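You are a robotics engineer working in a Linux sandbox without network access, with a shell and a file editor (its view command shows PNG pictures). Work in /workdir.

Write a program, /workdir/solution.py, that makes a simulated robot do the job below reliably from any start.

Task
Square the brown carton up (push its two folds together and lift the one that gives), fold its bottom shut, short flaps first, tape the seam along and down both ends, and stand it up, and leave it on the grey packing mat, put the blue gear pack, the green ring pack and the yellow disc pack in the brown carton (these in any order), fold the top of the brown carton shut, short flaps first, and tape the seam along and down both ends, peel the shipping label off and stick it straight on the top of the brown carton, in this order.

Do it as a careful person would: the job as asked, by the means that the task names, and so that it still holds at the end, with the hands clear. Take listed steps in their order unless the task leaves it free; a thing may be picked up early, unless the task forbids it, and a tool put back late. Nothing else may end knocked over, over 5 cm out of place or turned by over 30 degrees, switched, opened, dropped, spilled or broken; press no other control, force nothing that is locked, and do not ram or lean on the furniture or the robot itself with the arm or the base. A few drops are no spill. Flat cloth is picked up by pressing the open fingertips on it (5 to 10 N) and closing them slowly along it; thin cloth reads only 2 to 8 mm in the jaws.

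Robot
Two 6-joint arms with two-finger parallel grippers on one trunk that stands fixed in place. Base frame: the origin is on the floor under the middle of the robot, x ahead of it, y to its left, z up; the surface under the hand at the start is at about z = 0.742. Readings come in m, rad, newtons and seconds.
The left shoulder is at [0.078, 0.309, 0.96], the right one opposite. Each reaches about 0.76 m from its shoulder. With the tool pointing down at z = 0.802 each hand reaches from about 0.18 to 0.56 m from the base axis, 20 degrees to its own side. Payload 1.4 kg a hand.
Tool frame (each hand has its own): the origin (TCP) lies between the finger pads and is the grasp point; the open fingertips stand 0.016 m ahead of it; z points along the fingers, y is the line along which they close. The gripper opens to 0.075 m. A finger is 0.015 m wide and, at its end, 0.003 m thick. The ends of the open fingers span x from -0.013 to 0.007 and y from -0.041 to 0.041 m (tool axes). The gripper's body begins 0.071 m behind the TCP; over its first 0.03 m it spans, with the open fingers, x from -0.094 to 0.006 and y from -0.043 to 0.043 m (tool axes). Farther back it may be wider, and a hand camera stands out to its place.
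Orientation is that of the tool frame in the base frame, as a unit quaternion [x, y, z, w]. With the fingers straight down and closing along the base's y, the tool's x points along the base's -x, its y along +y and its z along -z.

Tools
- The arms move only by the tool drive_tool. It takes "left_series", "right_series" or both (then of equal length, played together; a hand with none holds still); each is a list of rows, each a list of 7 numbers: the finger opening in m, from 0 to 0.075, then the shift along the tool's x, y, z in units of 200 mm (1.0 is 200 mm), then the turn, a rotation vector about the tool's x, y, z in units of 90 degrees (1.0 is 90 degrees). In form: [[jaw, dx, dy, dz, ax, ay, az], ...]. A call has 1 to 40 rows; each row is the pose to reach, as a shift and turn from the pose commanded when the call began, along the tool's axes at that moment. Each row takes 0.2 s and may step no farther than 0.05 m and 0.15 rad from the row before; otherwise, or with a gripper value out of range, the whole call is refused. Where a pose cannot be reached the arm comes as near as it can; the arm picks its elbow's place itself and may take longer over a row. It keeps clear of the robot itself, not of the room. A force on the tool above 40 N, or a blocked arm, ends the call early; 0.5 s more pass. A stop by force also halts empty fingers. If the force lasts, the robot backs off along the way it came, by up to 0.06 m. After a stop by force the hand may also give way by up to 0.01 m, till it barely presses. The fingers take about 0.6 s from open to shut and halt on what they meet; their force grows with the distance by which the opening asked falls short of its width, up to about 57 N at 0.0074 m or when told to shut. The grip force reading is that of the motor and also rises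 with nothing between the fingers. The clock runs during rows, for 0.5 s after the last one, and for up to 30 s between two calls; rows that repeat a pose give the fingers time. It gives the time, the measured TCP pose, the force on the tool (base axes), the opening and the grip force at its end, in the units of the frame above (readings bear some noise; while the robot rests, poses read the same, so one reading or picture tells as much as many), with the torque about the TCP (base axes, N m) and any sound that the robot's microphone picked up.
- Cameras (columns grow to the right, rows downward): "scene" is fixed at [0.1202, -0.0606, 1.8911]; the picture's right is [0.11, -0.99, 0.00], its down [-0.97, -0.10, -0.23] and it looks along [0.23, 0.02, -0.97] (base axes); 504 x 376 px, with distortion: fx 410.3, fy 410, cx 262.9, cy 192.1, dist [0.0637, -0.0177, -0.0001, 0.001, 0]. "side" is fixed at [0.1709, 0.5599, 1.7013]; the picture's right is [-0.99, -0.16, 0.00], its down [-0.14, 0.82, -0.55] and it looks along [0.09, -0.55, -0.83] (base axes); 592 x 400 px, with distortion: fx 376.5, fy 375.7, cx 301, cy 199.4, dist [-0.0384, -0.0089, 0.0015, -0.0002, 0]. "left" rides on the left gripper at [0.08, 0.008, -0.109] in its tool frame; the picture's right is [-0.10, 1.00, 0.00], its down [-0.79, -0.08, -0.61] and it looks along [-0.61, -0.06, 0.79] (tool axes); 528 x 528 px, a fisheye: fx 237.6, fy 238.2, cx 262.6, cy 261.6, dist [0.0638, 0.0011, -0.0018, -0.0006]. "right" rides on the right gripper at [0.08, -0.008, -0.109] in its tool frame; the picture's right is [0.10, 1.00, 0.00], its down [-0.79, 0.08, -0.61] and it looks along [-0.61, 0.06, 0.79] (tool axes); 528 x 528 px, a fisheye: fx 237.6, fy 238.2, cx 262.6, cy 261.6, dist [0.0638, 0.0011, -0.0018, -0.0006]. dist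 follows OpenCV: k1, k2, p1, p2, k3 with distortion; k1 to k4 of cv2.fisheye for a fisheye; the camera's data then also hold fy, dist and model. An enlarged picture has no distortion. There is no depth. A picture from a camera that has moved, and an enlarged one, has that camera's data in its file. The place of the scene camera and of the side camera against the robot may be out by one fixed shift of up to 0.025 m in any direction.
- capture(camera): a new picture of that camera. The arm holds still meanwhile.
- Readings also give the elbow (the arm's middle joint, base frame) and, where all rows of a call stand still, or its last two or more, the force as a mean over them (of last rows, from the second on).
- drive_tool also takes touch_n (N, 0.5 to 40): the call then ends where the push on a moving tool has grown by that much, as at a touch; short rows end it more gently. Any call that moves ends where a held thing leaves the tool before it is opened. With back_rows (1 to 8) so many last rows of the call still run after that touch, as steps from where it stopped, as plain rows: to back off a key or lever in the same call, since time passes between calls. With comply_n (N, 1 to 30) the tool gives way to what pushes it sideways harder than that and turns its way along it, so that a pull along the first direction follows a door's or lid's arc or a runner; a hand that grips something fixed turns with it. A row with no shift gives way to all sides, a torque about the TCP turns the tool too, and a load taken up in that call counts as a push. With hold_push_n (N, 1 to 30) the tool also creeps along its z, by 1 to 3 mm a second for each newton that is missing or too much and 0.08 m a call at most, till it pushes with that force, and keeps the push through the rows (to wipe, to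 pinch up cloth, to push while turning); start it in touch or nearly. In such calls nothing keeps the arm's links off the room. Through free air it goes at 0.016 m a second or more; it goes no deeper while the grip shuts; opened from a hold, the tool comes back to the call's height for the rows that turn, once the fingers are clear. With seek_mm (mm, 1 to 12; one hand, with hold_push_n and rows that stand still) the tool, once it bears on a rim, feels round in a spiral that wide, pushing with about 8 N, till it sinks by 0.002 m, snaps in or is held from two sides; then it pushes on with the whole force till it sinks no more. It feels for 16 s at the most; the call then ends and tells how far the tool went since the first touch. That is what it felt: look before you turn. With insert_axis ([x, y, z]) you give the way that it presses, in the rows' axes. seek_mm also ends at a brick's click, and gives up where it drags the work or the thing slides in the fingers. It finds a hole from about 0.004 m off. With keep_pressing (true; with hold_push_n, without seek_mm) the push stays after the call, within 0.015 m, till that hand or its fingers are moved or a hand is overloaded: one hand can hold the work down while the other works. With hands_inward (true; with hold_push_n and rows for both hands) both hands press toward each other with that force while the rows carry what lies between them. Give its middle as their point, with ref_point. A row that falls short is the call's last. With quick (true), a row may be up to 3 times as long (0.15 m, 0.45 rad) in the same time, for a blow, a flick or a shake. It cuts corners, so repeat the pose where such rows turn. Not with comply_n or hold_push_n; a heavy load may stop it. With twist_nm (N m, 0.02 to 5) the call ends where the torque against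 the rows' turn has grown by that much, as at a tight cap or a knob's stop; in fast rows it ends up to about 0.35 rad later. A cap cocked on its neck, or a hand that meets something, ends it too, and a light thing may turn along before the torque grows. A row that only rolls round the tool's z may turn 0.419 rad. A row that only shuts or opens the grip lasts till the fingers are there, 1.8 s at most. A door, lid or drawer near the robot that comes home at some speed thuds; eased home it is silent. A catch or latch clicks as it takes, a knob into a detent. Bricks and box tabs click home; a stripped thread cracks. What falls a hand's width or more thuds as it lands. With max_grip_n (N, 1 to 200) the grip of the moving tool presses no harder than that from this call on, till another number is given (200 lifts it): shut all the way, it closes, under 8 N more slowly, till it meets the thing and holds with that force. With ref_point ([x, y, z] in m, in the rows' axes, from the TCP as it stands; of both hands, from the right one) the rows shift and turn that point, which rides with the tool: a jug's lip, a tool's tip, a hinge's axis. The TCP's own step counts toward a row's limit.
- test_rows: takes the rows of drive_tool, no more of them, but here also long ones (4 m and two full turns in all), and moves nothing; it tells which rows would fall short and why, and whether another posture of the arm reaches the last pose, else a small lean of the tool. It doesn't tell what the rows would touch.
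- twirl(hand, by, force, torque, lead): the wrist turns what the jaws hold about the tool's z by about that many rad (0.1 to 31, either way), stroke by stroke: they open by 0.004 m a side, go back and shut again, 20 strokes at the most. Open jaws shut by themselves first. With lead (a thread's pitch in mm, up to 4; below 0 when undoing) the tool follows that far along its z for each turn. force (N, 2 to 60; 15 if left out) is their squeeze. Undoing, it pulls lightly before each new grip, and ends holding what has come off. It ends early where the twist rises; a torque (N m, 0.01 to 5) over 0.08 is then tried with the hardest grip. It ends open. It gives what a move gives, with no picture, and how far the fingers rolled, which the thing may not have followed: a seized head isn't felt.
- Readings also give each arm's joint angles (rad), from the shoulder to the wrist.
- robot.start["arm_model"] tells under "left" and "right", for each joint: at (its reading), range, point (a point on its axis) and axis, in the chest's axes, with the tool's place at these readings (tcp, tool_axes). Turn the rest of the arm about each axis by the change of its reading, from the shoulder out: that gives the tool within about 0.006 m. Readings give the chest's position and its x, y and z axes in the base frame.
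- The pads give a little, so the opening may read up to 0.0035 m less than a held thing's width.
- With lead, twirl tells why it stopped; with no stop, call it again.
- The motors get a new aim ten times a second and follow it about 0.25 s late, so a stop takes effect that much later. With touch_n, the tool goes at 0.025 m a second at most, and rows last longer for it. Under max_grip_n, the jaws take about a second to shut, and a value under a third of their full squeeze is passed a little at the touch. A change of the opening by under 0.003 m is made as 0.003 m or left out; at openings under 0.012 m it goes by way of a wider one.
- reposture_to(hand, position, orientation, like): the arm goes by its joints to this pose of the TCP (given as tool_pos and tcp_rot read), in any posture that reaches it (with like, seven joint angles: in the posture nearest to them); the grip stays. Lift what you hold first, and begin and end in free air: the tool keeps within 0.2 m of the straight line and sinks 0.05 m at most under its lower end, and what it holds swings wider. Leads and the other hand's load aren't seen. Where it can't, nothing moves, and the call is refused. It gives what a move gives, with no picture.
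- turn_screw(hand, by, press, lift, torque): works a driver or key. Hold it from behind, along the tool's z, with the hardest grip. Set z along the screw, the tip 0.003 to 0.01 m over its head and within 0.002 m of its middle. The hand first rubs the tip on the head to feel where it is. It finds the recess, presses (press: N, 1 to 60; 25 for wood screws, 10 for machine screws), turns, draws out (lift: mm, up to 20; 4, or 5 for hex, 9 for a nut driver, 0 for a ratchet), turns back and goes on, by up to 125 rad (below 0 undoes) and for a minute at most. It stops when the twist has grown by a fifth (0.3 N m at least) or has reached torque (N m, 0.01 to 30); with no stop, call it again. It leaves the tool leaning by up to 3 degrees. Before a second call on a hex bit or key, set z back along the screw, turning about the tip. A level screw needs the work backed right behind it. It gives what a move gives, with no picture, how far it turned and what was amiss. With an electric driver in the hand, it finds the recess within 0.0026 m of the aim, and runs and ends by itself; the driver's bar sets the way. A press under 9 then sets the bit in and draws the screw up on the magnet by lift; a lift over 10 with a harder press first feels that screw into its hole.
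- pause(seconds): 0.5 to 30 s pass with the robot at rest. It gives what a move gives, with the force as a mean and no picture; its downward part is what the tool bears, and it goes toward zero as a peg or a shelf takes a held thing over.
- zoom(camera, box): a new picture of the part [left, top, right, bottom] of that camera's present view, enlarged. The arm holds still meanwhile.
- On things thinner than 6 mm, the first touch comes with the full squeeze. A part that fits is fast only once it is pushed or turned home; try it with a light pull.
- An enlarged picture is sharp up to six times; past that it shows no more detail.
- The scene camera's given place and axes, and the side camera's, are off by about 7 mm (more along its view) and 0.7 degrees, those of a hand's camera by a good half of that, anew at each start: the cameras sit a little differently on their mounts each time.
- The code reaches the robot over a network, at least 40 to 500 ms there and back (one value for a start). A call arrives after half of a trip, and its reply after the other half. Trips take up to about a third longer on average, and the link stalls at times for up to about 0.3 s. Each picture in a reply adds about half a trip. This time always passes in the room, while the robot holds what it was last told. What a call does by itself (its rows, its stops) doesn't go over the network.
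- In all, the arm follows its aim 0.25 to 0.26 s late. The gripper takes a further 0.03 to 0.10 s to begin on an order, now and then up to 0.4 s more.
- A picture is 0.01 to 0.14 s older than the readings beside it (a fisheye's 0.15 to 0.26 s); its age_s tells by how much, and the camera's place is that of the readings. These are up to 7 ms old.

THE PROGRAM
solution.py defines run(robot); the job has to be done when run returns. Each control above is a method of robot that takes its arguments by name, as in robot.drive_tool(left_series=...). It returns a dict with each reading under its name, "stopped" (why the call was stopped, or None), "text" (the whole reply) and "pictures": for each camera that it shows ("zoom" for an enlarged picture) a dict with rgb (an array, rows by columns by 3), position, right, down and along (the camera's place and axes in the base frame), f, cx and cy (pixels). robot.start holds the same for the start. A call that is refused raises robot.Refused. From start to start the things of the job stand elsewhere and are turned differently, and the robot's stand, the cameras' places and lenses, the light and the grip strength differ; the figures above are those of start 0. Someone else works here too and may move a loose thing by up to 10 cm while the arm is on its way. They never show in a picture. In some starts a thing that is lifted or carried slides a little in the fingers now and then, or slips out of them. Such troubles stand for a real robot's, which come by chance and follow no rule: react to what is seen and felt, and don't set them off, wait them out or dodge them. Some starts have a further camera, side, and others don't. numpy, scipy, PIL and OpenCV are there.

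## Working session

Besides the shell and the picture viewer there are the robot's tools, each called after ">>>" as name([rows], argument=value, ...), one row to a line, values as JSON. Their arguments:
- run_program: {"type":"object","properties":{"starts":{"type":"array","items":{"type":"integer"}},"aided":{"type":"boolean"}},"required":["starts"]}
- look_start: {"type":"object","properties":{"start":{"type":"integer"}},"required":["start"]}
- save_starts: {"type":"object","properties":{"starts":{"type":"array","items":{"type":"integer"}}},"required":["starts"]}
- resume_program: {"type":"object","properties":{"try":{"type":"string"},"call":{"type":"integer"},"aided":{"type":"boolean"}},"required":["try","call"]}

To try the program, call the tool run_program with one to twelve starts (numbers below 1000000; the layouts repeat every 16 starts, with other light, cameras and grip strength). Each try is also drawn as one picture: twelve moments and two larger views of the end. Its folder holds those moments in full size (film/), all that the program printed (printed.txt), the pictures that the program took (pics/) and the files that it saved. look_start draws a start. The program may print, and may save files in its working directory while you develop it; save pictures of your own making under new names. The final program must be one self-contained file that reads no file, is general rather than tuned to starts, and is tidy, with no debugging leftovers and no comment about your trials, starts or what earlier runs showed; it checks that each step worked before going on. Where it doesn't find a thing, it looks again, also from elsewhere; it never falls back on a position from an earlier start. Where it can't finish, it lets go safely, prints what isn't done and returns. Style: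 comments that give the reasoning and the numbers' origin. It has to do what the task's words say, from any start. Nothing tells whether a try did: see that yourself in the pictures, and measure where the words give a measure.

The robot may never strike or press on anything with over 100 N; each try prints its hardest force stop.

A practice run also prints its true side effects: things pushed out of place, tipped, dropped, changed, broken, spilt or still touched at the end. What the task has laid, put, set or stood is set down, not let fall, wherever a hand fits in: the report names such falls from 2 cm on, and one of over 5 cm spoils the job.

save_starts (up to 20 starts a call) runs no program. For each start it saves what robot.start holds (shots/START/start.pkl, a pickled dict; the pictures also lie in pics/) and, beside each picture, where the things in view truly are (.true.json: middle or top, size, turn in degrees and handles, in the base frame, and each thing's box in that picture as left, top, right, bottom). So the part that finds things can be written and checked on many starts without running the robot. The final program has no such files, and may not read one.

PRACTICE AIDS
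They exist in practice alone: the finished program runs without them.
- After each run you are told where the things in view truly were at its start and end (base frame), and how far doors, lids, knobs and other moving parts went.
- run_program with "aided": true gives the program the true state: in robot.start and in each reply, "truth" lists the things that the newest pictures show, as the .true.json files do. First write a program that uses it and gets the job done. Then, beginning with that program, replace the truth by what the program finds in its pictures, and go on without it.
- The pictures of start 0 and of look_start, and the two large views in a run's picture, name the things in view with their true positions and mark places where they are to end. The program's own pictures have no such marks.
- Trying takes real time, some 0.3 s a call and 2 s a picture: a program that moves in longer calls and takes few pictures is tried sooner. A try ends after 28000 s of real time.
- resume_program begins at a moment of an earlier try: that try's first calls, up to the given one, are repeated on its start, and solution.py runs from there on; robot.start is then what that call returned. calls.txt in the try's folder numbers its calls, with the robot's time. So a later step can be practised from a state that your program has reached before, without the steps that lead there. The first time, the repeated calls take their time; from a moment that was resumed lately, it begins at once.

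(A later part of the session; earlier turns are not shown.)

>>> run_program(starts=[66,78,79,72,65,68,69,76], aided=true)

```text
start 66: the program ran to its end; ended at 1159 s after 484 calls; force stops 0; side effects: none; picture: runs/106_start66/film.png
truly, at the start (base frame, m): brown carton middle [0.45, -0.28, 0.744], turned -101.0 degrees; grey packing mat top [0.385, -0.3, 0.742], turned -90.0 degrees; blue gear pack middle [0.442, -0.063, 0.755], turned -12.0 degrees; brown carton inside top [0.406, -0.272, 0.82], turned -101.0 degrees; green ring pack middle [0.429, 0.231, 0.755], turned 88.0 degrees; yellow disc pack middle [0.406, 0.057, 0.754], turned 133.0 degrees; shipping label middle [0.552, -0.006, 0.815], turned -116.0 degrees; brown carton left bottom flap middle [0.373, -0.23, 0.75], turned to 0.0 degrees (shut 90.0, open 0.0); brown carton front bottom flap middle [0.363, -0.263, 0.744], turned to 0.0 degrees (shut 90.0, open 0.0); brown carton left wall middle [0.457, -0.246, 0.75], turned to 2.0 degrees (shut 90.0, open 0.0); brown carton back bottom flap middle [0.334, -0.41, 0.753], turned to 0.0 degrees (shut 90.0, open 0.0); brown carton right bottom flap middle [0.331, -0.446, 0.746], turned to -0.0 degrees (shut 90.0, open 0.0); brown carton back wall middle [0.421, -0.427, 0.753], turned to 178.0 degrees (shut 90.0, open 0.0); brown carton left top flap middle [0.54, -0.262, 0.75], turned to 0.0 degrees (shut 90.0, open 0.0); brown carton front top flap middle [0.537, -0.297, 0.744], turned to 0.0 degrees (shut 90.0, open 0.0); brown carton right wall middle [0.415, -0.462, 0.746], turned to 2.0 degrees (shut 90.0, open 0.0)
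truly, at the end (base frame, m): brown carton middle [0.352, -0.175, 0.868], turned -83.0 degrees; grey packing mat top [0.385, -0.3, 0.742], turned -90.0 degrees; blue gear pack middle [0.26, 0.121, 0.754], turned -90.0 degrees; brown carton inside top [0.428, -0.166, 0.913], turned -83.0 degrees; green ring pack middle [0.429, 0.231, 0.755], turned 88.0 degrees; yellow disc pack middle [0.406, 0.057, 0.754], turned 133.0 degrees; shipping label middle [0.552, -0.006, 0.815], turned -116.0 degrees; brown carton right bottom flap middle [0.442, -0.281, 0.953], turned to 0.2 degrees (shut 90.0, open 0.0); red tape gun middle [0.437, -0.469, 0.791], turned -134.0 degrees; brown carton right wall middle [0.442, -0.282, 0.868], turned to 86.4 degrees (shut 90.0, open 0.0); brown carton front bottom flap middle [0.352, -0.175, 0.957], turned to -0.1 degrees (shut 90.0, open 0.0); brown carton right top flap middle [0.442, -0.282, 0.784], turned to -0.1 degrees (shut 90.0, open 0.0); brown carton back bottom flap middle [0.505, -0.166, 0.957], turned to 1.1 degrees (shut 90.0, open 0.0); brown carton front top flap middle [0.352, -0.175, 0.78], turned to 0.1 degrees (shut 90.0, open 0.0); brown carton back wall middle [0.505, -0.166, 0.868], turned to 93.6 degrees (shut 90.0, open 0.0); brown carton left bottom flap middle [0.416, -0.06, 0.953], turned to 0.4 degrees (shut 90.0, open 0.0)
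truly, parts that move: brown carton left bottom flap turns from 90 (shut) to 0 (open) degrees: 0 at the start, 0 to 0.5 on the way, 0.4 at the end; brown carton front bottom flap turns from 90 (shut) to 0 (open) degrees: 0 at the start, -0.1 to 0 on the way, -0.1 at the end; brown carton left wall turns from 90 (shut) to 0 (open) degrees: 2 at the start, 2 to 86.9 on the way, 86.4 at the end; brown carton back bottom flap turns from 90 (shut) to 0 (open) degrees: 0 at the start, -22.1 to 9.7 on the way, 1.1 at the end; brown carton right bottom flap turns from 90 (shut) to 0 (open) degrees: -0 at the start, -0 to 1.5 on the way, 0.2 at the end; brown carton back wall turns from 90 (shut) to 0 (open) degrees: 178 at the start, 45 to 178 on the way, 93.6 at the end; brown carton left top flap turns from 90 (shut) to 0 (open) degrees: 0 at the start, 0 to 1.4 on the way, 1.4 at the end; brown carton front top flap turns from 90 (shut) to 0 (open) degrees: 0 at the start, 0 to 0.3 on the way, 0.1 at the end
85 'square the carton up': the right hand has no room to lift the fold.
329 'recover': the right hand has no room to move the gun.
362 'recover': the gun wasn't caught.
385 'recover': the gun is not to be seen.
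407 'recover': the gun is not to be seen.
430 'recover': the gun is not to be seen.
454 'recover': the gun is not to be seen.
478 'recover': the gun is not to be seen.
484 END [True, True, True, False]
484 END real 1526

start 78: the program ran to its end; ended at 871 s after 342 calls; force stops 0; side effects: none; picture: runs/106_start78/film.png
truly, at the start (base frame, m): brown carton middle [0.341, -0.294, 0.744], turned -84.0 degrees; grey packing mat top [0.385, -0.3, 0.742], turned -90.0 degrees; blue gear pack middle [0.426, 0.098, 0.754], turned -161.0 degrees; brown carton inside top [0.296, -0.298, 0.82], turned -84.0 degrees; green ring pack middle [0.241, -0.043, 0.755], turned -4.0 degrees; yellow disc pack middle [0.315, 0.092, 0.754], turned 27.0 degrees; shipping label middle [0.527, -0.027, 0.815], turned -61.0 degrees; brown carton left bottom flap middle [0.253, -0.267, 0.75], turned to 0.0 degrees (shut 90.0, open 0.0); brown carton left wall middle [0.337, -0.259, 0.75], turned to 2.0 degrees (shut 90.0, open 0.0); brown carton front bottom flap middle [0.252, -0.303, 0.744], turned to 0.0 degrees (shut 90.0, open 0.0); brown carton left top flap middle [0.422, -0.25, 0.75], turned to 0.0 degrees (shut 90.0, open 0.0); brown carton front top flap middle [0.429, -0.285, 0.744], turned to 0.0 degrees (shut 90.0, open 0.0); brown carton back bottom flap middle [0.267, -0.452, 0.753], turned to 0.0 degrees (shut 90.0, open 0.0); brown carton back wall middle [0.356, -0.443, 0.753], turned to 178.0 degrees (shut 90.0, open 0.0); brown carton right bottom flap middle [0.275, -0.486, 0.746], turned to -0.0 degrees (shut 90.0, open 0.0); brown carton right wall middle [0.359, -0.478, 0.746], turned to 2.0 degrees (shut 90.0, open 0.0)
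truly, at the end (base frame, m): brown carton middle [0.361, -0.209, 0.868], turned -84.0 degrees; grey packing mat top [0.385, -0.3, 0.742], turned -90.0 degrees; blue gear pack middle [0.426, 0.098, 0.754], turned -161.0 degrees; brown carton inside top [0.437, -0.202, 0.913], turned -84.0 degrees; green ring pack middle [0.241, -0.043, 0.755], turned -4.0 degrees; yellow disc pack middle [0.315, 0.092, 0.754], turned 27.0 degrees; shipping label middle [0.527, -0.027, 0.815], turned -61.0 degrees; brown carton right bottom flap middle [0.448, -0.319, 0.953], turned to 1.4 degrees (shut 90.0, open 0.0); brown carton right wall middle [0.449, -0.32, 0.868], turned to 84.3 degrees (shut 90.0, open 0.0); brown carton front bottom flap middle [0.361, -0.209, 0.957], turned to 0.0 degrees (shut 90.0, open 0.0); brown carton right top flap middle [0.448, -0.32, 0.784], turned to -0.0 degrees (shut 90.0, open 0.0); brown carton back bottom flap middle [0.513, -0.209, 0.957], turned to 1.2 degrees (shut 90.0, open 0.0); brown carton front top flap middle [0.361, -0.209, 0.78], turned to 0.5 degrees (shut 90.0, open 0.0); brown carton back wall middle [0.514, -0.209, 0.868], turned to 95.7 degrees (shut 90.0, open 0.0); brown carton left bottom flap middle [0.426, -0.098, 0.953], turned to 0.0 degrees (shut 90.0, open 0.0); brown carton left wall middle [0.426, -0.098, 0.868], turned to 84.3 degrees (shut 90.0, open 0.0)
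truly, parts that move: brown carton left bottom flap turns from 90 (shut) to 0 (open) degrees: 0 at the start, 0 to 0 on the way, 0 at the end; brown carton left wall turns from 90 (shut) to 0 (open) degrees: 2 at the start, 2 to 84.3 on the way, 84.3 at the end; brown carton front bottom flap turns from 90 (shut) to 0 (open) degrees: 0 at the start, -0.1 to 0 on the way, 0 at the end; brown carton left top flap turns from 90 (shut) to 0 (open) degrees: 0 at the start, 0 to 1.2 on the way, 1.2 at the end; brown carton front top flap turns from 90 (shut) to 0 (open) degrees: 0 at the start, 0 to 0.5 on the way, 0.5 at the end; brown carton back bottom flap turns from 90 (shut) to 0 (open) degrees: 0 at the start, -19.3 to 9.4 on the way, 1.2 at the end; brown carton back wall turns from 90 (shut) to 0 (open) degrees: 178 at the start, 45 to 178 on the way, 95.7 at the end; brown carton right bottom flap turns from 90 (shut) to 0 (open) degrees: -0 at the start, -0 to 2.5 on the way, 1.4 at the end
59 'square the carton up': the left hand has no room to pin the carton.
207 'recover': the gun is not to be seen.
228 'recover': the gun is no longer where it was.
250 'recover': the gun is no longer where it was.
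270 'recover': the right hand has no room to move the gun.
289 'recover': the right hand has no room to move the gun.
313 'recover': the gun is not to be seen.
336 'recover': the gun is not to be seen.
342 END [True, True, True, False]
342 END real 1160

start 79: the program ran to its end; ended at 814 s after 295 calls; force stops 0; side effects: none; picture: runs/106_start79/film.png
truly, at the start (base frame, m): brown carton middle [0.423, -0.194, 0.744], turned -117.0 degrees; grey packing mat top [0.385, -0.25, 0.742], turned -90.0 degrees; blue gear pack middle [0.421, 0.026, 0.754], turned -21.0 degrees; brown carton inside top [0.383, -0.174, 0.82], turned -117.0 degrees; green ring pack middle [0.493, 0.206, 0.755], turned 77.0 degrees; yellow disc pack middle [0.277, 0.13, 0.754], turned 139.0 degrees; shipping label middle [0.585, -0.022, 0.815], turned -65.0 degrees; brown carton front bottom flap middle [0.344, -0.154, 0.744], turned to 0.0 degrees (shut 90.0, open 0.0); brown carton left bottom flap middle [0.363, -0.124, 0.75], turned to 0.0 degrees (shut 90.0, open 0.0); brown carton left wall middle [0.439, -0.163, 0.75], turned to 2.0 degrees (shut 90.0, open 0.0); brown carton back bottom flap middle [0.276, -0.288, 0.753], turned to 0.0 degrees (shut 90.0, open 0.0); brown carton back wall middle [0.356, -0.328, 0.753], turned to 178.0 degrees (shut 90.0, open 0.0); brown carton right bottom flap middle [0.264, -0.321, 0.746], turned to -0.0 degrees (shut 90.0, open 0.0); brown carton right wall middle [0.34, -0.359, 0.746], turned to 2.0 degrees (shut 90.0, open 0.0); brown carton front top flap middle [0.503, -0.234, 0.744], turned to 0.0 degrees (shut 90.0, open 0.0); brown carton left top flap middle [0.515, -0.201, 0.75], turned to 0.0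 degrees (shut 90.0, open 0.0)
truly, at the end (base frame, m): brown carton middle [0.395, -0.024, 0.77], turned -75.0 degrees; grey packing mat top [0.385, -0.25, 0.742], turned -90.0 degrees; blue gear pack middle [0.356, 0.01, 0.754], turned -19.0 degrees; brown carton inside top [0.354, -0.045, 0.846], turned -75.0 degrees; green ring pack middle [0.493, 0.206, 0.755], turned 77.0 degrees; yellow disc pack middle [0.277, 0.13, 0.754], turned 139.0 degrees; shipping label middle [0.585, -0.022, 0.815], turned -65.0 degrees; red tape gun middle [0.369, -0.591, 0.769], turned 10.0 degrees; brown carton left wall middle [0.386, 0.009, 0.781], turned to 2.1 degrees (shut 90.0, open 0.0); brown carton left bottom flap middle [0.304, -0.013, 0.781], turned to 0.1 degrees (shut 90.0, open 0.0); brown carton left top flap middle [0.468, 0.031, 0.781], turned to 0.1 degrees (shut 90.0, open 0.0); brown carton front bottom flap middle [0.309, -0.047, 0.77], turned to -0.1 degrees (shut 90.0, open 0.0); brown carton front top flap middle [0.481, -0.001, 0.77], turned to -0.0 degrees (shut 90.0, open 0.0); brown carton right bottom flap middle [0.36, -0.224, 0.75], turned to -0.1 degrees (shut 90.0, open 0.0); brown carton back bottom flap middle [0.348, -0.192, 0.762], turned to -1.1 degrees (shut 90.0, open 0.0); brown carton back wall middle [0.433, -0.169, 0.761], turned to 177.9 degrees (shut 90.0, open 0.0)
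truly, parts that move: brown carton front bottom flap turns from 90 (shut) to 0 (open) degrees: 0 at the start, -0.1 to 0 on the way, -0.1 at the end; brown carton left bottom flap turns from 90 (shut) to 0 (open) degrees: 0 at the start, 0 to 0.5 on the way, 0.1 at the end; brown carton left wall turns from 90 (shut) to 0 (open) degrees: 2 at the start, 2 to 2.1 on the way, 2.1 at the end; brown carton back bottom flap turns from 90 (shut) to 0 (open) degrees: 0 at the start, -1.1 to 0 on the way, -1.1 at the end; brown carton back wall turns from 90 (shut) to 0 (open) degrees: 178 at the start, 177.9 to 178 on the way, 177.9 at the end; brown carton right bottom flap turns from 90 (shut) to 0 (open) degrees: -0 at the start, -0.1 to -0 on the way, -0.1 at the end; brown carton right wall turns from 90 (shut) to 0 (open) degrees: 2 at the start, 2 to 2.1 on the way, 2.1 at the end; brown carton front top flap turns from 90 (shut) to 0 (open) degrees: 0 at the start, 0 to 0 on the way, -0 at the end
86 'square the carton up': the carton is not to be seen.
116 'square the carton up': the carton is not to be seen.
146 'square the carton up': the carton is not to be seen.
176 'square the carton up': the carton is not to be seen.
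205 'square the carton up': the carton is not to be seen.
234 'square the carton up': the carton is not to be seen.
263 'square the carton up': the carton is not to be seen.
270 Not done: square the carton up; stand it on its top; fold the left bottom flap; fold the right bottom flap; fold the back bottom flap; fold the front 
295 END hipping label']['tilt']); job.look(); drops(job, 3)
                                                                                                           ~~~~~~~~^^
  File "solution.py", line 2629, in look
    see_carton(self.rig, self.carton, **self.doubt)
    ~~~~~~~~~~^^^^^^^^^^^^^^^^^^^^^^^^^^^^^^^^^^^^^
  File "solution.py", line 1530, in see_carton
    views = see(rig, carton, rig.arms, shift, yaw, np.r_[shear, np.full(8, 2)], scan, others)
  File "solution.py", line 1442, in see
    raise Mishap(f"the {thing.name} is not to be seen")
<run_path>.Mishap: the carton is not to be seen

295 END real 1140

start 72: the program ran to its end; ended at 728 s after 311 calls; force stops 0; side effects: none; picture: runs/106_start72/film.png
truly, at the start (base frame, m): brown carton middle [0.385, -0.125, 0.744], turned -90.0 degrees; grey packing mat top [0.385, -0.2, 0.742], turned -90.0 degrees; blue gear pack middle [0.391, 0.185, 0.754], turned 66.0 degrees; brown carton inside top [0.34, -0.125, 0.82], turned -90.0 degrees; green ring pack middle [0.282, 0.074, 0.755], turned 126.0 degrees; yellow disc pack middle [0.48, 0.23, 0.754], turned 78.0 degrees; shipping label middle [0.481, 0.11, 0.815], turned -90.0 degrees; brown carton left wall middle [0.385, -0.09, 0.75], turned to 2.0 degrees (shut 90.0, open 0.0); brown carton front bottom flap middle [0.296, -0.125, 0.744], turned to 0.0 degrees (shut 90.0, open 0.0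); brown carton left bottom flap middle [0.3, -0.09, 0.75], turned to 0.0 degrees (shut 90.0, open 0.0); brown carton back wall middle [0.385, -0.275, 0.753], turned to 178.0 degrees (shut 90.0, open 0.0); brown carton back bottom flap middle [0.296, -0.275, 0.753], turned to 0.0 degrees (shut 90.0, open 0.0); brown carton front top flap middle [0.474, -0.125, 0.744], turned to 0.0 degrees (shut 90.0, open 0.0); brown carton left top flap middle [0.47, -0.09, 0.75], turned to 0.0 degrees (shut 90.0, open 0.0); brown carton right wall middle [0.385, -0.31, 0.746], turned to 2.0 degrees (shut 90.0, open 0.0); brown carton back top flap middle [0.474, -0.275, 0.753], turned to 0.0 degrees (shut 90.0, open 0.0)
truly, at the end (base frame, m): brown carton middle [0.355, -0.182, 0.868], turned -84.0 degrees; grey packing mat top [0.385, -0.2, 0.742], turned -90.0 degrees; blue gear pack middle [0.391, 0.185, 0.754], turned 66.0 degrees; brown carton inside top [0.432, -0.174, 0.913], turned -84.0 degrees; green ring pack middle [0.282, 0.074, 0.755], turned 126.0 degrees; yellow disc pack middle [0.48, 0.23, 0.754], turned 78.0 degrees; shipping label middle [0.481, 0.11, 0.815], turned -90.0 degrees; brown carton right bottom flap middle [0.443, -0.291, 0.953], turned to 1.4 degrees (shut 90.0, open 0.0); brown carton right wall middle [0.443, -0.292, 0.868], turned to 84.7 degrees (shut 90.0, open 0.0); brown carton front bottom flap middle [0.355, -0.182, 0.957], turned to 0.1 degrees (shut 90.0, open 0.0); brown carton right top flap middle [0.443, -0.292, 0.784], turned to -0.0 degrees (shut 90.0, open 0.0); brown carton back bottom flap middle [0.508, -0.18, 0.957], turned to 1.0 degrees (shut 90.0, open 0.0); brown carton front top flap middle [0.355, -0.182, 0.78],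 turned to 0.4 degrees (shut 90.0, open 0.0); brown carton back wall middle [0.509, -0.18, 0.868], turned to 95.3 degrees (shut 90.0, open 0.0); red tape gun middle [0.584, -0.706, 0.789], turned 119.0 degrees; brown carton left bottom flap middle [0.421, -0.069, 0.953], turned to 0.2 degrees (shut 90.0, open 0.0)
truly, parts that move: brown carton left wall turns from 90 (shut) to 0 (open) degrees: 2 at the start, 2 to 85.1 on the way, 84.7 at the end; brown carton front bottom flap turns from 90 (shut) to 0 (open) degrees: 0 at the start, -0.1 to 0.1 on the way, 0.1 at the end; brown carton left bottom flap turns from 90 (shut) to 0 (open) degrees: 0 at the start, 0 to 0.2 on the way, 0.2 at the end; brown carton back wall turns from 90 (shut) to 0 (open) degrees: 178 at the start, 45 to 178 on the way, 95.3 at the end; brown carton back bottom flap turns from 90 (shut) to 0 (open) degrees: 0 at the start, -19.4 to 8.4 on the way, 1 at the end; brown carton front top flap turns from 90 (shut) to 0 (open) degrees: 0 at the start, 0 to 0.4 on the way, 0.4 at the end; brown carton left top flap turns from 90 (shut) to 0 (open) degrees: 0 at the start, 0 to 0 on the way, 0 at the end; brown carton right wall turns from 90 (shut) to 0 (open) degrees: 2 at the start, 2 to 135.1 on the way, 84.7 at the end
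138 'recover': the gun is no longer where it was.
160 'recover': the gun is no longer where it was.
183 'recover': the gun is not to be seen.
256 'recover': the right hand has no room to move the gun.
264 'recover': the right hand has no room to move the gun.
271 'recover': the right hand has no room to move the gun.
278 'recover': the right hand has no room to move the gun.
285 'recover': the right hand has no room to move the gun.
292 'recover': the right hand has no room to move the gun.
305 'recover': the right hand has no room to move the gun.
311 END [True, True, True, False]
311 END real 959

start 65: the program ran to its end; ended at 470 s after 246 calls; force stops 0; side effects: none; picture: runs/106_start65/film.png
truly, at the start (base frame, m): brown carton middle [0.435, -0.225, 0.744], turned -90.0 degrees; grey packing mat top [0.435, -0.3, 0.742], turned -90.0 degrees; blue gear pack middle [0.414, 0.178, 0.754], turned -4.0 degrees; brown carton inside top [0.39, -0.225, 0.82], turned -90.0 degrees; green ring pack middle [0.258, 0.004, 0.755], turned 6.0 degrees; yellow disc pack middle [0.422, 0.077, 0.754], turned 147.0 degrees; shipping label middle [0.531, 0.01, 0.815], turned -90.0 degrees; brown carton front bottom flap middle [0.346, -0.225, 0.744], turned to 0.0 degrees (shut 90.0, open 0.0); brown carton left bottom flap middle [0.35, -0.19, 0.75], turned to 0.0 degrees (shut 90.0, open 0.0); brown carton back bottom flap middle [0.346, -0.375, 0.753], turned to 0.0 degrees (shut 90.0, open 0.0); brown carton left wall middle [0.435, -0.19, 0.75], turned to 2.0 degrees (shut 90.0, open 0.0); brown carton right bottom flap middle [0.35, -0.41, 0.746], turned to -0.0 degrees (shut 90.0, open 0.0); brown carton back wall middle [0.435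, -0.375, 0.753], turned to 178.0 degrees (shut 90.0, open 0.0); brown carton right wall middle [0.435, -0.41, 0.746], turned to 2.0 degrees (shut 90.0, open 0.0); label feeder middle [0.591, 0.01, 0.777], turned -90.0 degrees; brown carton left top flap middle [0.52, -0.19, 0.75], turned to 0.0 degrees (shut 90.0, open 0.0)
truly, at the end (base frame, m): brown carton middle [0.37, -0.159, 0.868], turned -94.0 degrees; grey packing mat top [0.435, -0.3, 0.742], turned -90.0 degrees; blue gear pack middle [0.414, 0.178, 0.754], turned -4.0 degrees; brown carton inside top [0.446, -0.164, 0.913], turned -94.0 degrees; green ring pack middle [0.258, 0.004, 0.755], turned 6.0 degrees; yellow disc pack middle [0.422, 0.077, 0.754], turned 147.0 degrees; shipping label middle [0.531, 0.01, 0.815], turned -90.0 degrees; red tape gun middle [0.356, -0.677, 0.769], turned 2.0 degrees; brown carton right bottom flap middle [0.439, -0.279, 0.953], turned to 0.3 degrees (shut 90.0, open 0.0); brown carton right wall middle [0.439, -0.279, 0.868], turned to 87.6 degrees (shut 90.0, open 0.0); brown carton right top flap middle [0.439, -0.279, 0.784], turned to -0.5 degrees (shut 90.0, open 0.0)
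truly, parts that move: brown carton front bottom flap turns from 90 (shut) to 0 (open) degrees: 0 at the start, -0.1 to 0.1 on the way, 0.1 at the end; brown carton left bottom flap turns from 90 (shut) to 0 (open) degrees: 0 at the start, 0 to 0.1 on the way, 0.1 at the end; brown carton back bottom flap turns from 90 (shut) to 0 (open) degrees: 0 at the start, -14.1 to 0.1 on the way, 0.1 at the end; brown carton left wall turns from 90 (shut) to 0 (open) degrees: 2 at the start, 2 to 87.9 on the way, 87.6 at the end; brown carton right bottom flap turns from 90 (shut) to 0 (open) degrees: -0 at the start, -0.3 to 1.9 on the way, 0.3 at the end; brown carton back wall turns from 90 (shut) to 0 (open) degrees: 178 at the start, 45 to 178 on the way, 92.4 at the end; brown carton right wall turns from 90 (shut) to 0 (open) degrees: 2 at the start, 2 to 135 on the way, 87.6 at the end; brown carton left top flap turns from 90 (shut) to 0 (open) degrees: 0 at the start, 0 to 0 on the way, 0 at the end
246 END [True, True, True, True]
246 END real 669

start 68: the program ran to its end; ended at 1020 s after 428 calls; force stops 0; side effects: pk gun on the floor; picture: runs/106_start68/film.png
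truly, at the start (base frame, m): grey packing mat top [0.585, -0.25, 0.742], turned -90.0 degrees; blue gear pack middle [0.452, 0.23, 0.754], turned -51.0 degrees; brown carton inside top [0.528, -0.231, 0.82], turned -126.0 degrees; green ring pack middle [0.476, 0.001, 0.756], turned 156.0 degrees; yellow disc pack middle [0.484, 0.089, 0.754], turned 75.0 degrees; shipping label middle [0.686, 0.073, 0.815], turned -78.0 degrees; brown carton back bottom flap middle [0.405, -0.327, 0.753], turned to 0.0 degrees (shut 90.0, open 0.0); brown carton front bottom flap middle [0.492, -0.205, 0.744], turned to 0.0 degrees (shut 90.0, open 0.0); brown carton right bottom flap middle [0.387, -0.358, 0.746], turned to -0.0 degrees (shut 90.0, open 0.0); brown carton left bottom flap middle [0.516, -0.179, 0.75], turned to 0.0 degrees (shut 90.0, open 0.0); brown carton back wall middle [0.477, -0.379, 0.753], turned to 178.0 degrees (shut 90.0, open 0.0); brown carton right wall middle [0.456, -0.408, 0.746], turned to 2.0 degrees (shut 90.0, open 0.0); brown carton left wall middle [0.585, -0.229, 0.75], turned to 2.0 degrees (shut 90.0, open 0.0)
truly, at the end (base frame, m): brown carton middle [0.355, -0.173, 0.866], turned -80.0 degrees; grey packing mat top [0.585, -0.25, 0.742], turned -90.0 degrees; blue gear pack middle [0.452, 0.23, 0.754], turned -51.0 degrees; brown carton inside top [0.43, -0.16, 0.912], turned -80.0 degrees; green ring pack middle [0.405, 0.021, 0.755], turned 159.0 degrees; yellow disc pack middle [0.484, 0.089, 0.754], turned 75.0 degrees; shipping label middle [0.686, 0.073, 0.815], turned -78.0 degrees; brown carton right bottom flap middle [0.45, -0.278, 0.952], turned to -0.1 degrees (shut 90.0, open 0.0); brown carton right wall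 middle [0.451, -0.277, 0.867], turned to 84.5 degrees (shut 90.0, open 0.0); brown carton front bottom flap middle [0.354, -0.173, 0.955], turned to -0.3 degrees (shut 90.0, open 0.0); brown carton right top flap middle [0.452, -0.277, 0.783], turned to 0.0 degrees (shut 90.0, open 0.0); brown carton back bottom flap middle [0.507, -0.161, 0.957], turned to 0.5 degrees (shut 90.0, open 0.0); brown carton front top flap middle [0.357, -0.173, 0.778], turned to 0.4 degrees (shut 90.0, open 0.0); brown carton back wall middle [0.509, -0.161, 0.868], turned to 95.5 degrees (shut 90.0, open 0.0); brown carton left bottom flap middle [0.412, -0.058, 0.952], turned to 1.3 degrees (shut 90.0, open 0.0)
truly, parts that move: brown carton back bottom flap turns from 90 (shut) to 0 (open) degrees: 0 at the start, -20.1 to 8.1 on the way, 0.5 at the end; brown carton front bottom flap turns from 90 (shut) to 0 (open) degrees: 0 at the start, -1.5 to 0 on the way, -0.3 at the end; brown carton right bottom flap turns from 90 (shut) to 0 (open) degrees: -0 at the start, -0.1 to -0 on the way, -0.1 at the end; brown carton left bottom flap turns from 90 (shut) to 0 (open) degrees: 0 at the start, 0 to 4.9 on the way, 1.3 at the end; brown carton back wall turns from 90 (shut) to 0 (open) degrees: 178 at the start, 45 to 178 on the way, 95.5 at the end; brown carton right wall turns from 90 (shut) to 0 (open) degrees: 2 at the start, 2 to 135 on the way, 84.5 at the end; brown carton left wall turns from 90 (shut) to 0 (open) degrees: 2 at the start, 2 to 85.3 on the way, 84.5 at the end; brown carton back top flap turns from 90 (shut) to 0 (open) degrees: 0 at the start, 0 to 4 on the way, 1.1 at the end
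175 'recover': the gun wasn't caught.
300 'recover': the gun is not to be seen.
324 'recover': the gun is not to be seen.
347 'recover': the gun is not to be seen.
371 'recover': the gun is not to be seen.
394 'recover': the gun is not to be seen.
416 'recover': the gun is not to be seen.
423 'recover': the right hand has no room to move the gun.
428 END [True, True, True, False]
428 END real 1319

start 69: the program ran to its end; ended at 369 s after 219 calls; force stops 0; side effects: pk gun is still touched; picture: runs/106_start69/film.png
truly, at the start (base frame, m): brown carton middle [0.535, -0.275, 0.744], turned -90.0 degrees; grey packing mat top [0.535, -0.35, 0.742], turned -90.0 degrees; blue gear pack middle [0.576, -0.059, 0.754], turned 70.0 degrees; brown carton inside top [0.49, -0.275, 0.82], turned -90.0 degrees; green ring pack middle [0.374, -0.03, 0.755], turned 34.0 degrees; yellow disc pack middle [0.514, 0.106, 0.754], turned 22.0 degrees; shipping label middle [0.631, -0.04, 0.815], turned -90.0 degrees; brown carton left bottom flap middle [0.45, -0.24, 0.75], turned to 0.0 degrees (shut 90.0, open 0.0); brown carton front bottom flap middle [0.446, -0.275, 0.744], turned to 0.0 degrees (shut 90.0, open 0.0); brown carton left wall middle [0.535, -0.24, 0.75], turned to 2.0 degrees (shut 90.0, open 0.0); brown carton back bottom flap middle [0.446, -0.425, 0.753], turned to 0.0 degrees (shut 90.0, open 0.0); brown carton right bottom flap middle [0.45, -0.46, 0.746], turned to -0.0 degrees (shut 90.0, open 0.0); brown carton back wall middle [0.535, -0.425, 0.753], turned to 178.0 degrees (shut 90.0, open 0.0); brown carton left top flap middle [0.62, -0.24, 0.75], turned to 0.0 degrees (shut 90.0, open 0.0); brown carton front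 top flap middle [0.624, -0.275, 0.744], turned to 0.0 degrees (shut 90.0, open 0.0); brown carton right wall middle [0.535, -0.46, 0.746], turned to 2.0 degrees (shut 90.0, open 0.0)
truly, at the end (base frame, m): brown carton middle [0.357, -0.21, 0.866], turned -85.0 degrees; grey packing mat top [0.535, -0.35, 0.742], turned -90.0 degrees; blue gear pack middle [0.376, 0.1, 0.754], turned -23.0 degrees; brown carton inside top [0.433, -0.204, 0.912], turned -85.0 degrees; green ring pack middle [0.374, -0.03, 0.755], turned 34.0 degrees; yellow disc pack middle [0.514, 0.106, 0.754], turned 22.0 degrees; shipping label middle [0.631, -0.04, 0.815], turned -90.0 degrees; brown carton right bottom flap middle [0.441, -0.324, 0.952], turned to -0.0 degrees (shut 90.0, open 0.0); red tape gun middle [0.336, -0.509, 0.828], turned -14.0 degrees; brown carton right wall middle [0.442, -0.323, 0.867], turned to 83.5 degrees (shut 90.0, open 0.0); brown carton front bottom flap middle [0.355, -0.21, 0.955], turned to -0.7 degrees (shut 90.0, open 0.0); brown carton right top flap middle [0.443, -0.323, 0.783], turned to -0.0 degrees (shut 90.0, open 0.0); brown carton back bottom flap middle [0.509, -0.214, 0.957], turned to 0.5 degrees (shut 90.0, open 0.0); brown carton back wall middle [0.51, -0.214, 0.868], turned to 96.5 degrees (shut 90.0, open 0.0); brown carton front top flap middle [0.359, -0.209, 0.778], turned to 1.3 degrees (shut 90.0, open 0.0); brown carton back top flap middle [0.511, -0.214, 0.78], turned to 0.0 degrees (shut 90.0, open 0.0)
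truly, parts that move: brown carton left bottom flap turns from 90 (shut) to 0 (open) degrees: 0 at the start, 0 to 0 on the way, 0 at the end; brown carton front bottom flap turns from 90 (shut) to 0 (open) degrees: 0 at the start, -1.6 to 0 on the way, -0.7 at the end; brown carton left wall turns from 90 (shut) to 0 (open) degrees: 2 at the start, 2 to 84 on the way, 83.5 at the end; brown carton back bottom flap turns from 90 (shut) to 0 (open) degrees: 0 at the start, -19.1 to 6.6 on the way, 0.5 at the end; brown carton right bottom flap turns from 90 (shut) to 0 (open) degrees: -0 at the start, -0 to -0 on the way, -0 at the end; brown carton back wall turns from 90 (shut) to 0 (open) degrees: 178 at the start, 45 to 178 on the way, 96.5 at the end; brown carton left top flap turns from 90 (shut) to 0 (open) degrees: 0 at the start, 0 to 0 on the way, 0 at the end; brown carton front top flap turns from 90 (shut) to 0 (open) degrees: 0 at the start, 0 to 1.3 on the way, 1.3 at the end
158 'recover': a move was refused (0.0751 is not a number from 0 to 0.075).
167 'recover': a move was refused (0.0751 is not a number from 0 to 0.075).
176 'recover': a move was refused (0.0751 is not a number from 0 to 0.075).
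185 'recover': a move was refused (0.0751 is not a number from 0 to 0.075).
194 'recover': a move was refused (0.0751 is not a number from 0 to 0.075).
203 'recover': a move was refused (0.0751 is not a number from 0 to 0.075).
212 'recover': a move was refused (0.0751 is not a number from 0 to 0.075).
219 END [True, True, False]
219 END real 501

start 76: the program ran to its end; ended at 513 s after 254 calls; force stops 0; side effects: none; picture: runs/106_start76/film.png
truly, at the start (base frame, m): brown carton middle [0.498, -0.217, 0.744], turned -96.0 degrees; grey packing mat top [0.485, -0.25, 0.742], turned -90.0 degrees; blue gear pack middle [0.542, 0.076, 0.754], turned -101.0 degrees; brown carton inside top [0.454, -0.212, 0.82], turned -96.0 degrees; green ring pack middle [0.363, 0.034, 0.755], turned 170.0 degrees; yellow disc pack middle [0.438, 0.191, 0.754], turned 176.0 degrees; shipping label middle [0.657, -0.007, 0.815], turned -94.0 degrees; brown carton left bottom flap middle [0.417, -0.173, 0.75], turned to 0.0 degrees (shut 90.0, open 0.0); brown carton front bottom flap middle [0.41, -0.208, 0.744], turned to 0.0 degrees (shut 90.0, open 0.0); brown carton back bottom flap middle [0.395, -0.357, 0.753], turned to 0.0 degrees (shut 90.0, open 0.0); brown carton left wall middle [0.501, -0.182, 0.75], turned to 2.0 degrees (shut 90.0, open 0.0); brown carton right bottom flap middle [0.395, -0.393, 0.746], turned to -0.0 degrees (shut 90.0, open 0.0); brown carton back wall middle [0.483, -0.366, 0.753], turned to 178.0 degrees (shut 90.0, open 0.0); brown carton left top flap middle [0.586, -0.19, 0.75], turned to 0.0 degrees (shut 90.0, open 0.0); brown carton right wall middle [0.48, -0.401, 0.746], turned to 2.0 degrees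 (shut 90.0, open 0.0); brown carton front top flap middle [0.586, -0.226, 0.744], turned to 0.0 degrees (shut 90.0, open 0.0)
truly, at the end (base frame, m): brown carton middle [0.35, -0.166, 0.868], turned -85.0 degrees; grey packing mat top [0.485, -0.25, 0.742], turned -90.0 degrees; blue gear pack middle [0.542, 0.076, 0.754], turned -101.0 degrees; brown carton inside top [0.426, -0.159, 0.913], turned -85.0 degrees; green ring pack middle [0.307, 0.105, 0.755], turned 112.0 degrees; yellow disc pack middle [0.438, 0.191, 0.754], turned 176.0 degrees; shipping label middle [0.657, -0.007, 0.815], turned -94.0 degrees; red tape gun middle [0.405, -0.537, 0.769], turned -168.0 degrees; brown carton right wall middle [0.436, -0.278, 0.868], turned to 84.0 degrees (shut 90.0, open 0.0); brown carton right bottom flap middle [0.436, -0.278, 0.953], turned to -0.0 degrees (shut 90.0, open 0.0); brown carton right top flap middle [0.436, -0.278, 0.784], turned to -0.0 degrees (shut 90.0, open 0.0); brown carton back wall middle [0.503, -0.167, 0.868], turned to 96.0 degrees (shut 90.0, open 0.0); brown carton back bottom flap middle [0.503, -0.167, 0.957], turned to 0.8 degrees (shut 90.0, open 0.0); brown carton front bottom flap middle [0.35, -0.166, 0.957], turned to 0.1 degrees (shut 90.0, open 0.0); brown carton back top flap middle [0.503, -0.167, 0.78], turned to 1.1 degrees (shut 90.0, open 0.0); brown carton front top flap middle [0.35, -0.166, 0.78], turned to 0.1 degrees (shut 90.0, open 0.0)
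truly, parts that move: brown carton left bottom flap turns from 90 (shut) to 0 (open) degrees: 0 at the start, 0 to 0 on the way, 0 at the end; brown carton front bottom flap turns from 90 (shut) to 0 (open) degrees: 0 at the start, -0.1 to 0.1 on the way, 0.1 at the end; brown carton back bottom flap turns from 90 (shut) to 0 (open) degrees: 0 at the start, -15.7 to 8.3 on the way, 0.8 at the end; brown carton left wall turns from 90 (shut) to 0 (open) degrees: 2 at the start, 2 to 84.3 on the way, 84 at the end; brown carton right bottom flap turns from 90 (shut) to 0 (open) degrees: -0 at the start, -0 to -0 on the way, -0 at the end; brown carton back wall turns from 90 (shut) to 0 (open) degrees: 178 at the start, 45 to 178 on the way, 96 at the end; brown carton left top flap turns from 90 (shut) to 0 (open) degrees: 0 at the start, 0 to 0 on the way, 0 at the end; brown carton right wall turns from 90 (shut) to 0 (open) degrees: 2 at the start, 2 to 135 on the way, 84 at the end
136 'recover': the right hand has no room to move the gun.
156 'recover': the gun wasn't caught.
180 'recover': the gun wasn't caught.
187 'recover': the right hand has no room to move the gun.
210 'recover': the gun is not to be seen.
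229 'recover': the gun wasn't caught.
254 END [True, False]
254 END real 674
```

```bash
cd /workdir; grep -v "err \|fits\|check" runs/106_start79/log.txt | sed -n 1,60p | grep -v "pin the carton -\|lift the fold -" | cut -c1-190 | head -36; for s in 66 78; do echo; grep -n "== slide\|== square\|saw.*carton\|Trouble.*square\|pin the\|lift the" runs/106_start$s/log.txt | tail -12 | cut -c1-150; done
```

```text
   found carton 0.78 gun 0.84 feeder 0.61 green pack 0.85 blue pack 0.90 yellow pack 0.72
  saw 27 carton 0.90 [384 -259 820] yaw -117.3 [3 -0 -0 0 -1 0 -0 -0 -0] moved [0 0 0] [0.0 0.0 0.0]
== find the things at call 27, t 49, real 77
== make room at call 27, t 49, real 77
   plan l pin the carton 0.17 [16 81 35 -75] 1:crossbar#69=3 2:T0#17=1
   plan l pin the carton 0.17 [15 81 35 -75] 1:crossbar#69=3 2:T0#17=1
   plan l pin the carton 0.16 [15 80 35 -75] 1:crossbar#69=3 2:T0#17=1
   plan l pin the carton 0.16 [4 81 35 -75] 1:crossbar#69=3 2:T0#17=1
   plan l pin the carton 0.13 [-1 79 35 -75] 1:crossbar#69=3 2:reach
   plan l pin the carton 0.27 [1 71 36 -76] 1:crossbar#69=6 2:T0#12=1
   lag [-13 -0 0][13 1 0][7 0 -0] [5 0 -0][-5 4 -0][-4 -0 1]
   lag [-1 -0 0][14 0 0][5 -0 -1] [-1 -0 0][-4 3 -0][-4 1 0]
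  saw 47 carton 1.00 [428 -269 821] yaw -88.9 [2 1 -0 0 -1 1 -0 -1 -1] moved [-1 0 1] [0.3 -0.0 0.1]
== slide the flat carton into reach at call 47, t 102, real 158
   plan r lift the fold 0.27 [40 160 37 -262] 0:reach 1:gun2#51=4 16:arm18#86
Trouble with the step 'square the carton up': the carton is not to be seen.
Trouble with the step 'square the carton up': the carton is not to be seen.
Trouble with the step 'square the carton up': the carton is not to be seen.
Trouble with the step 'square the carton up': the carton is not to be seen.
Trouble with the step 'square the carton up': the carton is not to be seen.
Trouble with the step 'square the carton up': the carton is not to be seen.
Trouble with the step 'square the carton up': the carton is not to be seen.
Not done: square the carton up; stand it on its top; fold the left bottom flap; fold the right bottom flap; fold the back bottom flap; fold the front bottom flap; tape the bottom; lay the gu
label [0.585, -0.022, 0.815] 0
END hipping label']['tilt']); job.look(); drops(job, 3)
                                                                                                           ~~~~~~~~^^
  File "solution.py", line 2629, in look
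    see_carton(self.rig, self.carton, **self.doubt)
    ~~~~~~~~~~^^^^^^^^^^^^^^^^^^^^^^^^^^^^^^^^^^^^^
  File "solution.py", line 1530, in see_carton
    views = see(rig, carton, rig.arms, shift, yaw, np.r_[shear, np.full(8, 2)], scan, others)
  File "solution.py", line 1442, in see
    raise Mishap(f"the {thing.name} is not to be seen")
<run_path>.Mishap: the carton is not to be seen

END real 1140

59:   plan r lift the fold 0.11 [-40 110 43 -0] 1:gun8#55=2
60:   plan l pin the carton 0.17 [-30 64 36 -77] 1:crossbar#69=3 2:T0#12=1
61:   plan l pin the carton 0.26 [-11 73 35 -79] 1:crossbar#69=5 2:T0#12=1
62:   plan r lift the fold -0.54 [40 157 35 -132] 2:gun3#51=-8
63:   plan l pin the carton 0.26 [-10 57 38 -77] 1:crossbar#69=5 2:T0#12=1
64:   plan l pin the carton 0.28 [-15 59 38 -77] 1:crossbar#69=6 2:T0#12=1
69:  saw 115 carton 0.94 [433 -320 821] yaw -94.7 [2 0 -0 -1 -1 1 0 -0 -1] moved [1 12 1] [0.0 0.0 1.3]
75:  saw 135 carton 0.97 [435 -319 821] yaw -95.3 [2 2 0 -1 -1 2 0 0 -1] moved [2 12 1] [0.0 0.2 0.7]
81:  saw 156 carton 0.97 [438 -326 821] yaw -95.8 [2 2 0 -1 -1 2 0 -0 -1] moved [5 6 0] [0.1 0.0 0.2]
85:  saw 175 carton 0.82 [450 -255 821] yaw -94.7 [85 3 0 -2 0 2 0 -2 1] moved [5 4 0] [-0.1 -0.2 1.1]
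87:== square the carton up at call 175, t 393, real 539
89:  saw 189 carton 0.89 [435 -170 869] yaw -83.7 [87 1 -1 1 -0 0 -0 -1 1] moved [-5 -5 2] [0.1 -0.0 1.8]

61:   plan l pin the carton -0.10 [17 62 44 -93] 0:reach 1:reach 2:reach
62:   plan l pin the carton 0.27 [-19 67 36 -75] 1:crossbar#69=5 2:T0#12=2
63:   plan l pin the carton 0.25 [-15 65 37 -75] 1:crossbar#69=5 2:T0#12=1
64:   plan l pin the carton 0.07 [-25 71 35 -75] 0:reach 1:crossbar#69=1 2:reach
65:   plan l pin the carton 0.21 [-14 78 35 -75] 1:crossbar#69=4
66:   plan l pin the carton -0.11 [18 64 44 -86] 0:reach 1:reach
67:   plan l pin the carton -0.12 [15 68 51 -85] 0:reach 1:reach
68:   plan l pin the carton -0.12 [16 66 46 -92] 0:reach 1:reach
74:  saw 81 carton 0.96 [423 -323 821] yaw -96.6 [2 2 1 -0 -1 1 0 -1 -1] moved [-1 -6 1] [0.2 0.1 -0.6]
78:  saw 101 carton 0.87 [435 -252 822] yaw -95.6 [84 -0 1 -4 0 1 -0 -3 0] moved [5 4 0] [0.1 -0.0 1.0]
80:== square the carton up at call 101, t 272, real 392
82:  saw 115 carton 0.86 [434 -219 869] yaw -84.4 [84 -1 1 -3 -2 1 -0 1 1] moved [-6 0 2] [0.2 0.1 1.1]
```

```bash
cd /workdir; for s in 65 76 69 66; do echo "--- $s"; sed -n '/^label/,$p' runs/106_start$s/log.txt | grep "^gun\|moved to\|^drop\|Trouble\|>>\|recovered" | sed 's/Trouble with the step//; s/| true/|/; s/ z \[.*\] h / h /' | cut -c1-135 | head -34; done
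```

```text
--- 65
gun 86 0.91 [421 -641 770] yaw 10 roll -0 pitch -0 | [419 -641 769] yaw 10 tilt 0 h [330 -674 769]
== recovered True at call 86, t 187, real 266
drop [417 -550 953]
gun 107 0.92 [402 -556 790] yaw -56 roll 90 pitch 7 | [401 -556 787] yaw -55 tilt 90 h [350 -481 759]
   moved to gun 123 0.00 [368 -605 825] yaw -19 roll 0 pitch 0 | [340 -601 769] yaw -26 tilt 0 h [249 -576 769] [1.00]
gun 125 0.78 [344 -596 767] yaw -26 roll 0 pitch 0 | [340 -601 769] yaw -26 tilt 0 h [249 -576 769]
   moved to gun 140 0.74 [373 -616 769] yaw 46 roll 0 pitch 0 | [372 -615 769] yaw 46 tilt 0 h [320 -695 769] [1.00]
gun 142 0.87 [373 -615 770] yaw 46 roll -0 pitch 0 | [372 -615 769] yaw 46 tilt 0 h [320 -695 769]
== recovered True at call 142, t 290, real 417
drop [456 -520 946]
gun 162 0.89 [434 -519 790] yaw -46 roll 90 pitch 7 | [433 -518 787] yaw -46 tilt 90 h [370 -453 759]
   moved to gun 179 0.00 [498 -645 798] yaw -48 roll 0 pitch 0 | [526 -582 812] yaw -53 tilt 38 h [466 -528 862] [1.00]
gun 181 0.72 [478 -648 770] yaw -2 roll 0 pitch 0 | [476 -649 769] yaw -2 tilt 0 h [382 -663 769]
   moved to gun 200 0.69 [381 -627 769] yaw 46 roll 0 pitch 0 | [381 -628 769] yaw 46 tilt 0 h [328 -707 769] [1.00]
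gun 202 0.81 [382 -627 769] yaw 46 roll -0 pitch 0 | [381 -628 769] yaw 46 tilt 0 h [328 -707 769]
== recovered True at call 202, t 393, real 564
drop [394 -518 934]
gun 225 0.96 [350 -565 790] yaw -67 roll 90 pitch 7 | [349 -565 787] yaw -67 tilt 90 h [313 -481 759]
   moved to gun 244 0.00 [368 -680 808] yaw -5 roll 0 pitch 0 | [356 -677 769] yaw 2 tilt 0 h [263 -697 769] [1.00]
gun 246 0.80 [357 -671 768] yaw 1 roll 0 pitch -0 | [356 -677 769] yaw 2 tilt 0 h [263 -697 769]
== recovered True at call 246, t 470, real 669
--- 76
gun 99 0.83 [471 -592 770] yaw 10 roll 0 pitch 0 | [469 -591 769] yaw 10 tilt 0 h [380 -624 769]
   moved to gun 114 0.57 [382 -579 769] yaw 51 roll 0 pitch 0 | [382 -576 769] yaw 50 tilt 0 h [335 -659 769] [1.00]
gun 116 0.80 [384 -578 770] yaw 50 roll 0 pitch 0 | [382 -576 769] yaw 50 tilt 0 h [335 -659 769]
== recovered True at call 116, t 232, real 318
drop [393 -497 985]
gun 136 0.86 [844 -605 792] yaw -102 roll 90 pitch 7 | [521 -512 789] yaw -178 tilt 90 h [614 -509 772]
 'recover': the right hand has no room to move the gun.
gun 143 0.88 [524 -514 789] yaw -178 roll -90 pitch 21 | [521 -512 789] yaw -178 tilt 90 h [614 -509 772]
 'recover': the gun wasn't caught.
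gun 169 0.85 [523 -519 789] yaw 179 roll -90 pitch 21 | [521 -516 789] yaw 178 tilt 90 h [614 -519 772]
 'recover': the gun wasn't caught.
gun 187 0.67 [856 -460 788] yaw -161 roll -90 pitch 22 | [521 -520 789] yaw 176 tilt 90 h [614 -527 772]
 'recover': the right hand has no room to move the gun.
 'recover': the gun is not to be seen.
gun 218 0.88 [523 -522 789] yaw 176 roll -90 pitch 22 | [521 -520 789] yaw 176 tilt 90 h [614 -527 772]
 'recover': the gun wasn't caught.
gun 236 0.81 [525 -527 788] yaw 173 roll -90 pitch 21 | [520 -524 789] yaw 173 tilt 90 h [613 -536 772]
   moved to gun 254 0.00 [441 -554 794] yaw 180 roll 0 pitch 0 | [405 -537 769] yaw -168 tilt 0 h [493 -501 769] [0.64]
== recovered False at call 254, t 513, real 674
--- 69
gun 104 0.85 [523 -691 770] yaw 9 roll -0 pitch -0 | [519 -691 769] yaw 10 tilt 0 h [430 -724 769]
   moved to gun 119 0.43 [377 -664 769] yaw 26 roll 0 pitch 0 | [376 -662 769] yaw 26 tilt 0 h [299 -719 769] [1.00]
gun 121 0.88 [381 -662 769] yaw 26 roll -0 pitch 0 | [376 -662 769] yaw 26 tilt 0 h [299 -719 769]
== recovered True at call 121, t 267, real 369
   >> 130 ['stopped in row 6 (right hand): the held thing left the tool; the commanded pose is now the measured one']
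drop failed a move was cut short (stopped in row 6 (right hand): the held thing left the tool; the commanded pose is now the measured o
gun 138 0.92 [373 -682 770] yaw 25 roll -0 pitch 0 | [368 -680 769] yaw 25 tilt 0 h [291 -735 769]
== recovered True at call 138, t 301, real 411
drop [418 -490 954]
 'recover': a move was refused (0.0751 is not a number from 0 to 0.075).
 'recover': a move was refused (0.0751 is not a number from 0 to 0.075).
 'recover': a move was refused (0.0751 is not a number from 0 to 0.075).
 'recover': a move was refused (0.0751 is not a number from 0 to 0.075).
 'recover': a move was refused (0.0751 is not a number from 0 to 0.075).
 'recover': a move was refused (0.0751 is not a number from 0 to 0.075).
 'recover': a move was refused (0.0751 is not a number from 0 to 0.075).
== recovered False at call 219, t 369, real 501
--- 66
gun 192 0.93 [372 -640 769] yaw 9 roll -0 pitch -0 | [369 -641 769] yaw 10 tilt 0 h [280 -674 769]
== recovered True at call 192, t 450, real 613
drop [438 -509 962]
gun 213 0.96 [542 -485 771] yaw 104 roll -0 pitch 0 | [537 -485 771] yaw 104 tilt 0 h [577 -572 771]
   moved to gun 232 0.71 [353 -609 769] yaw 55 roll 0 pitch 0 | [351 -611 769] yaw 56 tilt 0 h [313 -698 769] [0.84]
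gun 234 0.83 [353 -609 770] yaw 56 roll -0 pitch 0 | [351 -611 769] yaw 56 tilt 0 h [313 -698 769]
== recovered True at call 234, t 546, real 735
drop [441 -543 901]
gun 256 0.93 [409 -628 790] yaw -66 roll 90 pitch 7 | [406 -630 787] yaw -66 tilt 90 h [369 -547 759]
   moved to gun 276 0.00 [329 -680 813] yaw -53 roll 0 pitch 0 | [341 -667 769] yaw -53 tilt 0 h [271 -603 769] [1.00]
gun 278 0.82 [344 -666 770] yaw -54 roll 0 pitch 0 | [341 -667 769] yaw -53 tilt 0 h [271 -603 769]
   moved to gun 297 0.84 [358 -636 769] yaw 46 roll 0 pitch 0 | [356 -634 769] yaw 47 tilt 0 h [305 -715 769] [1.00]
gun 299 0.82 [359 -632 769] yaw 47 roll -0 pitch 0 | [356 -634 769] yaw 47 tilt 0 h [305 -715 769]
== recovered True at call 299, t 676, real 912
drop [392 -521 963]
gun 329 0.52 [749 -475 769] yaw 172 roll -0 pitch 0 | [345 -546 827] yaw -69 tilt 90 h [327 -500 908]
 'recover': the right hand has no room to move the gun.
gun 349 0.50 [644 -507 769] yaw 9 roll -0 pitch 0 | [345 -546 827] yaw -69 tilt 90 h [327 -500 908]
 'recover': the gun wasn't caught.
 'recover': the gun is not to be seen.
 'recover': the gun is not to be seen.
 'recover': the gun is not to be seen.
 'recover': the gun is not to be seen.
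 'recover': the gun is not to be seen.
== recovered False at call 484, t 1158, real 1526
```

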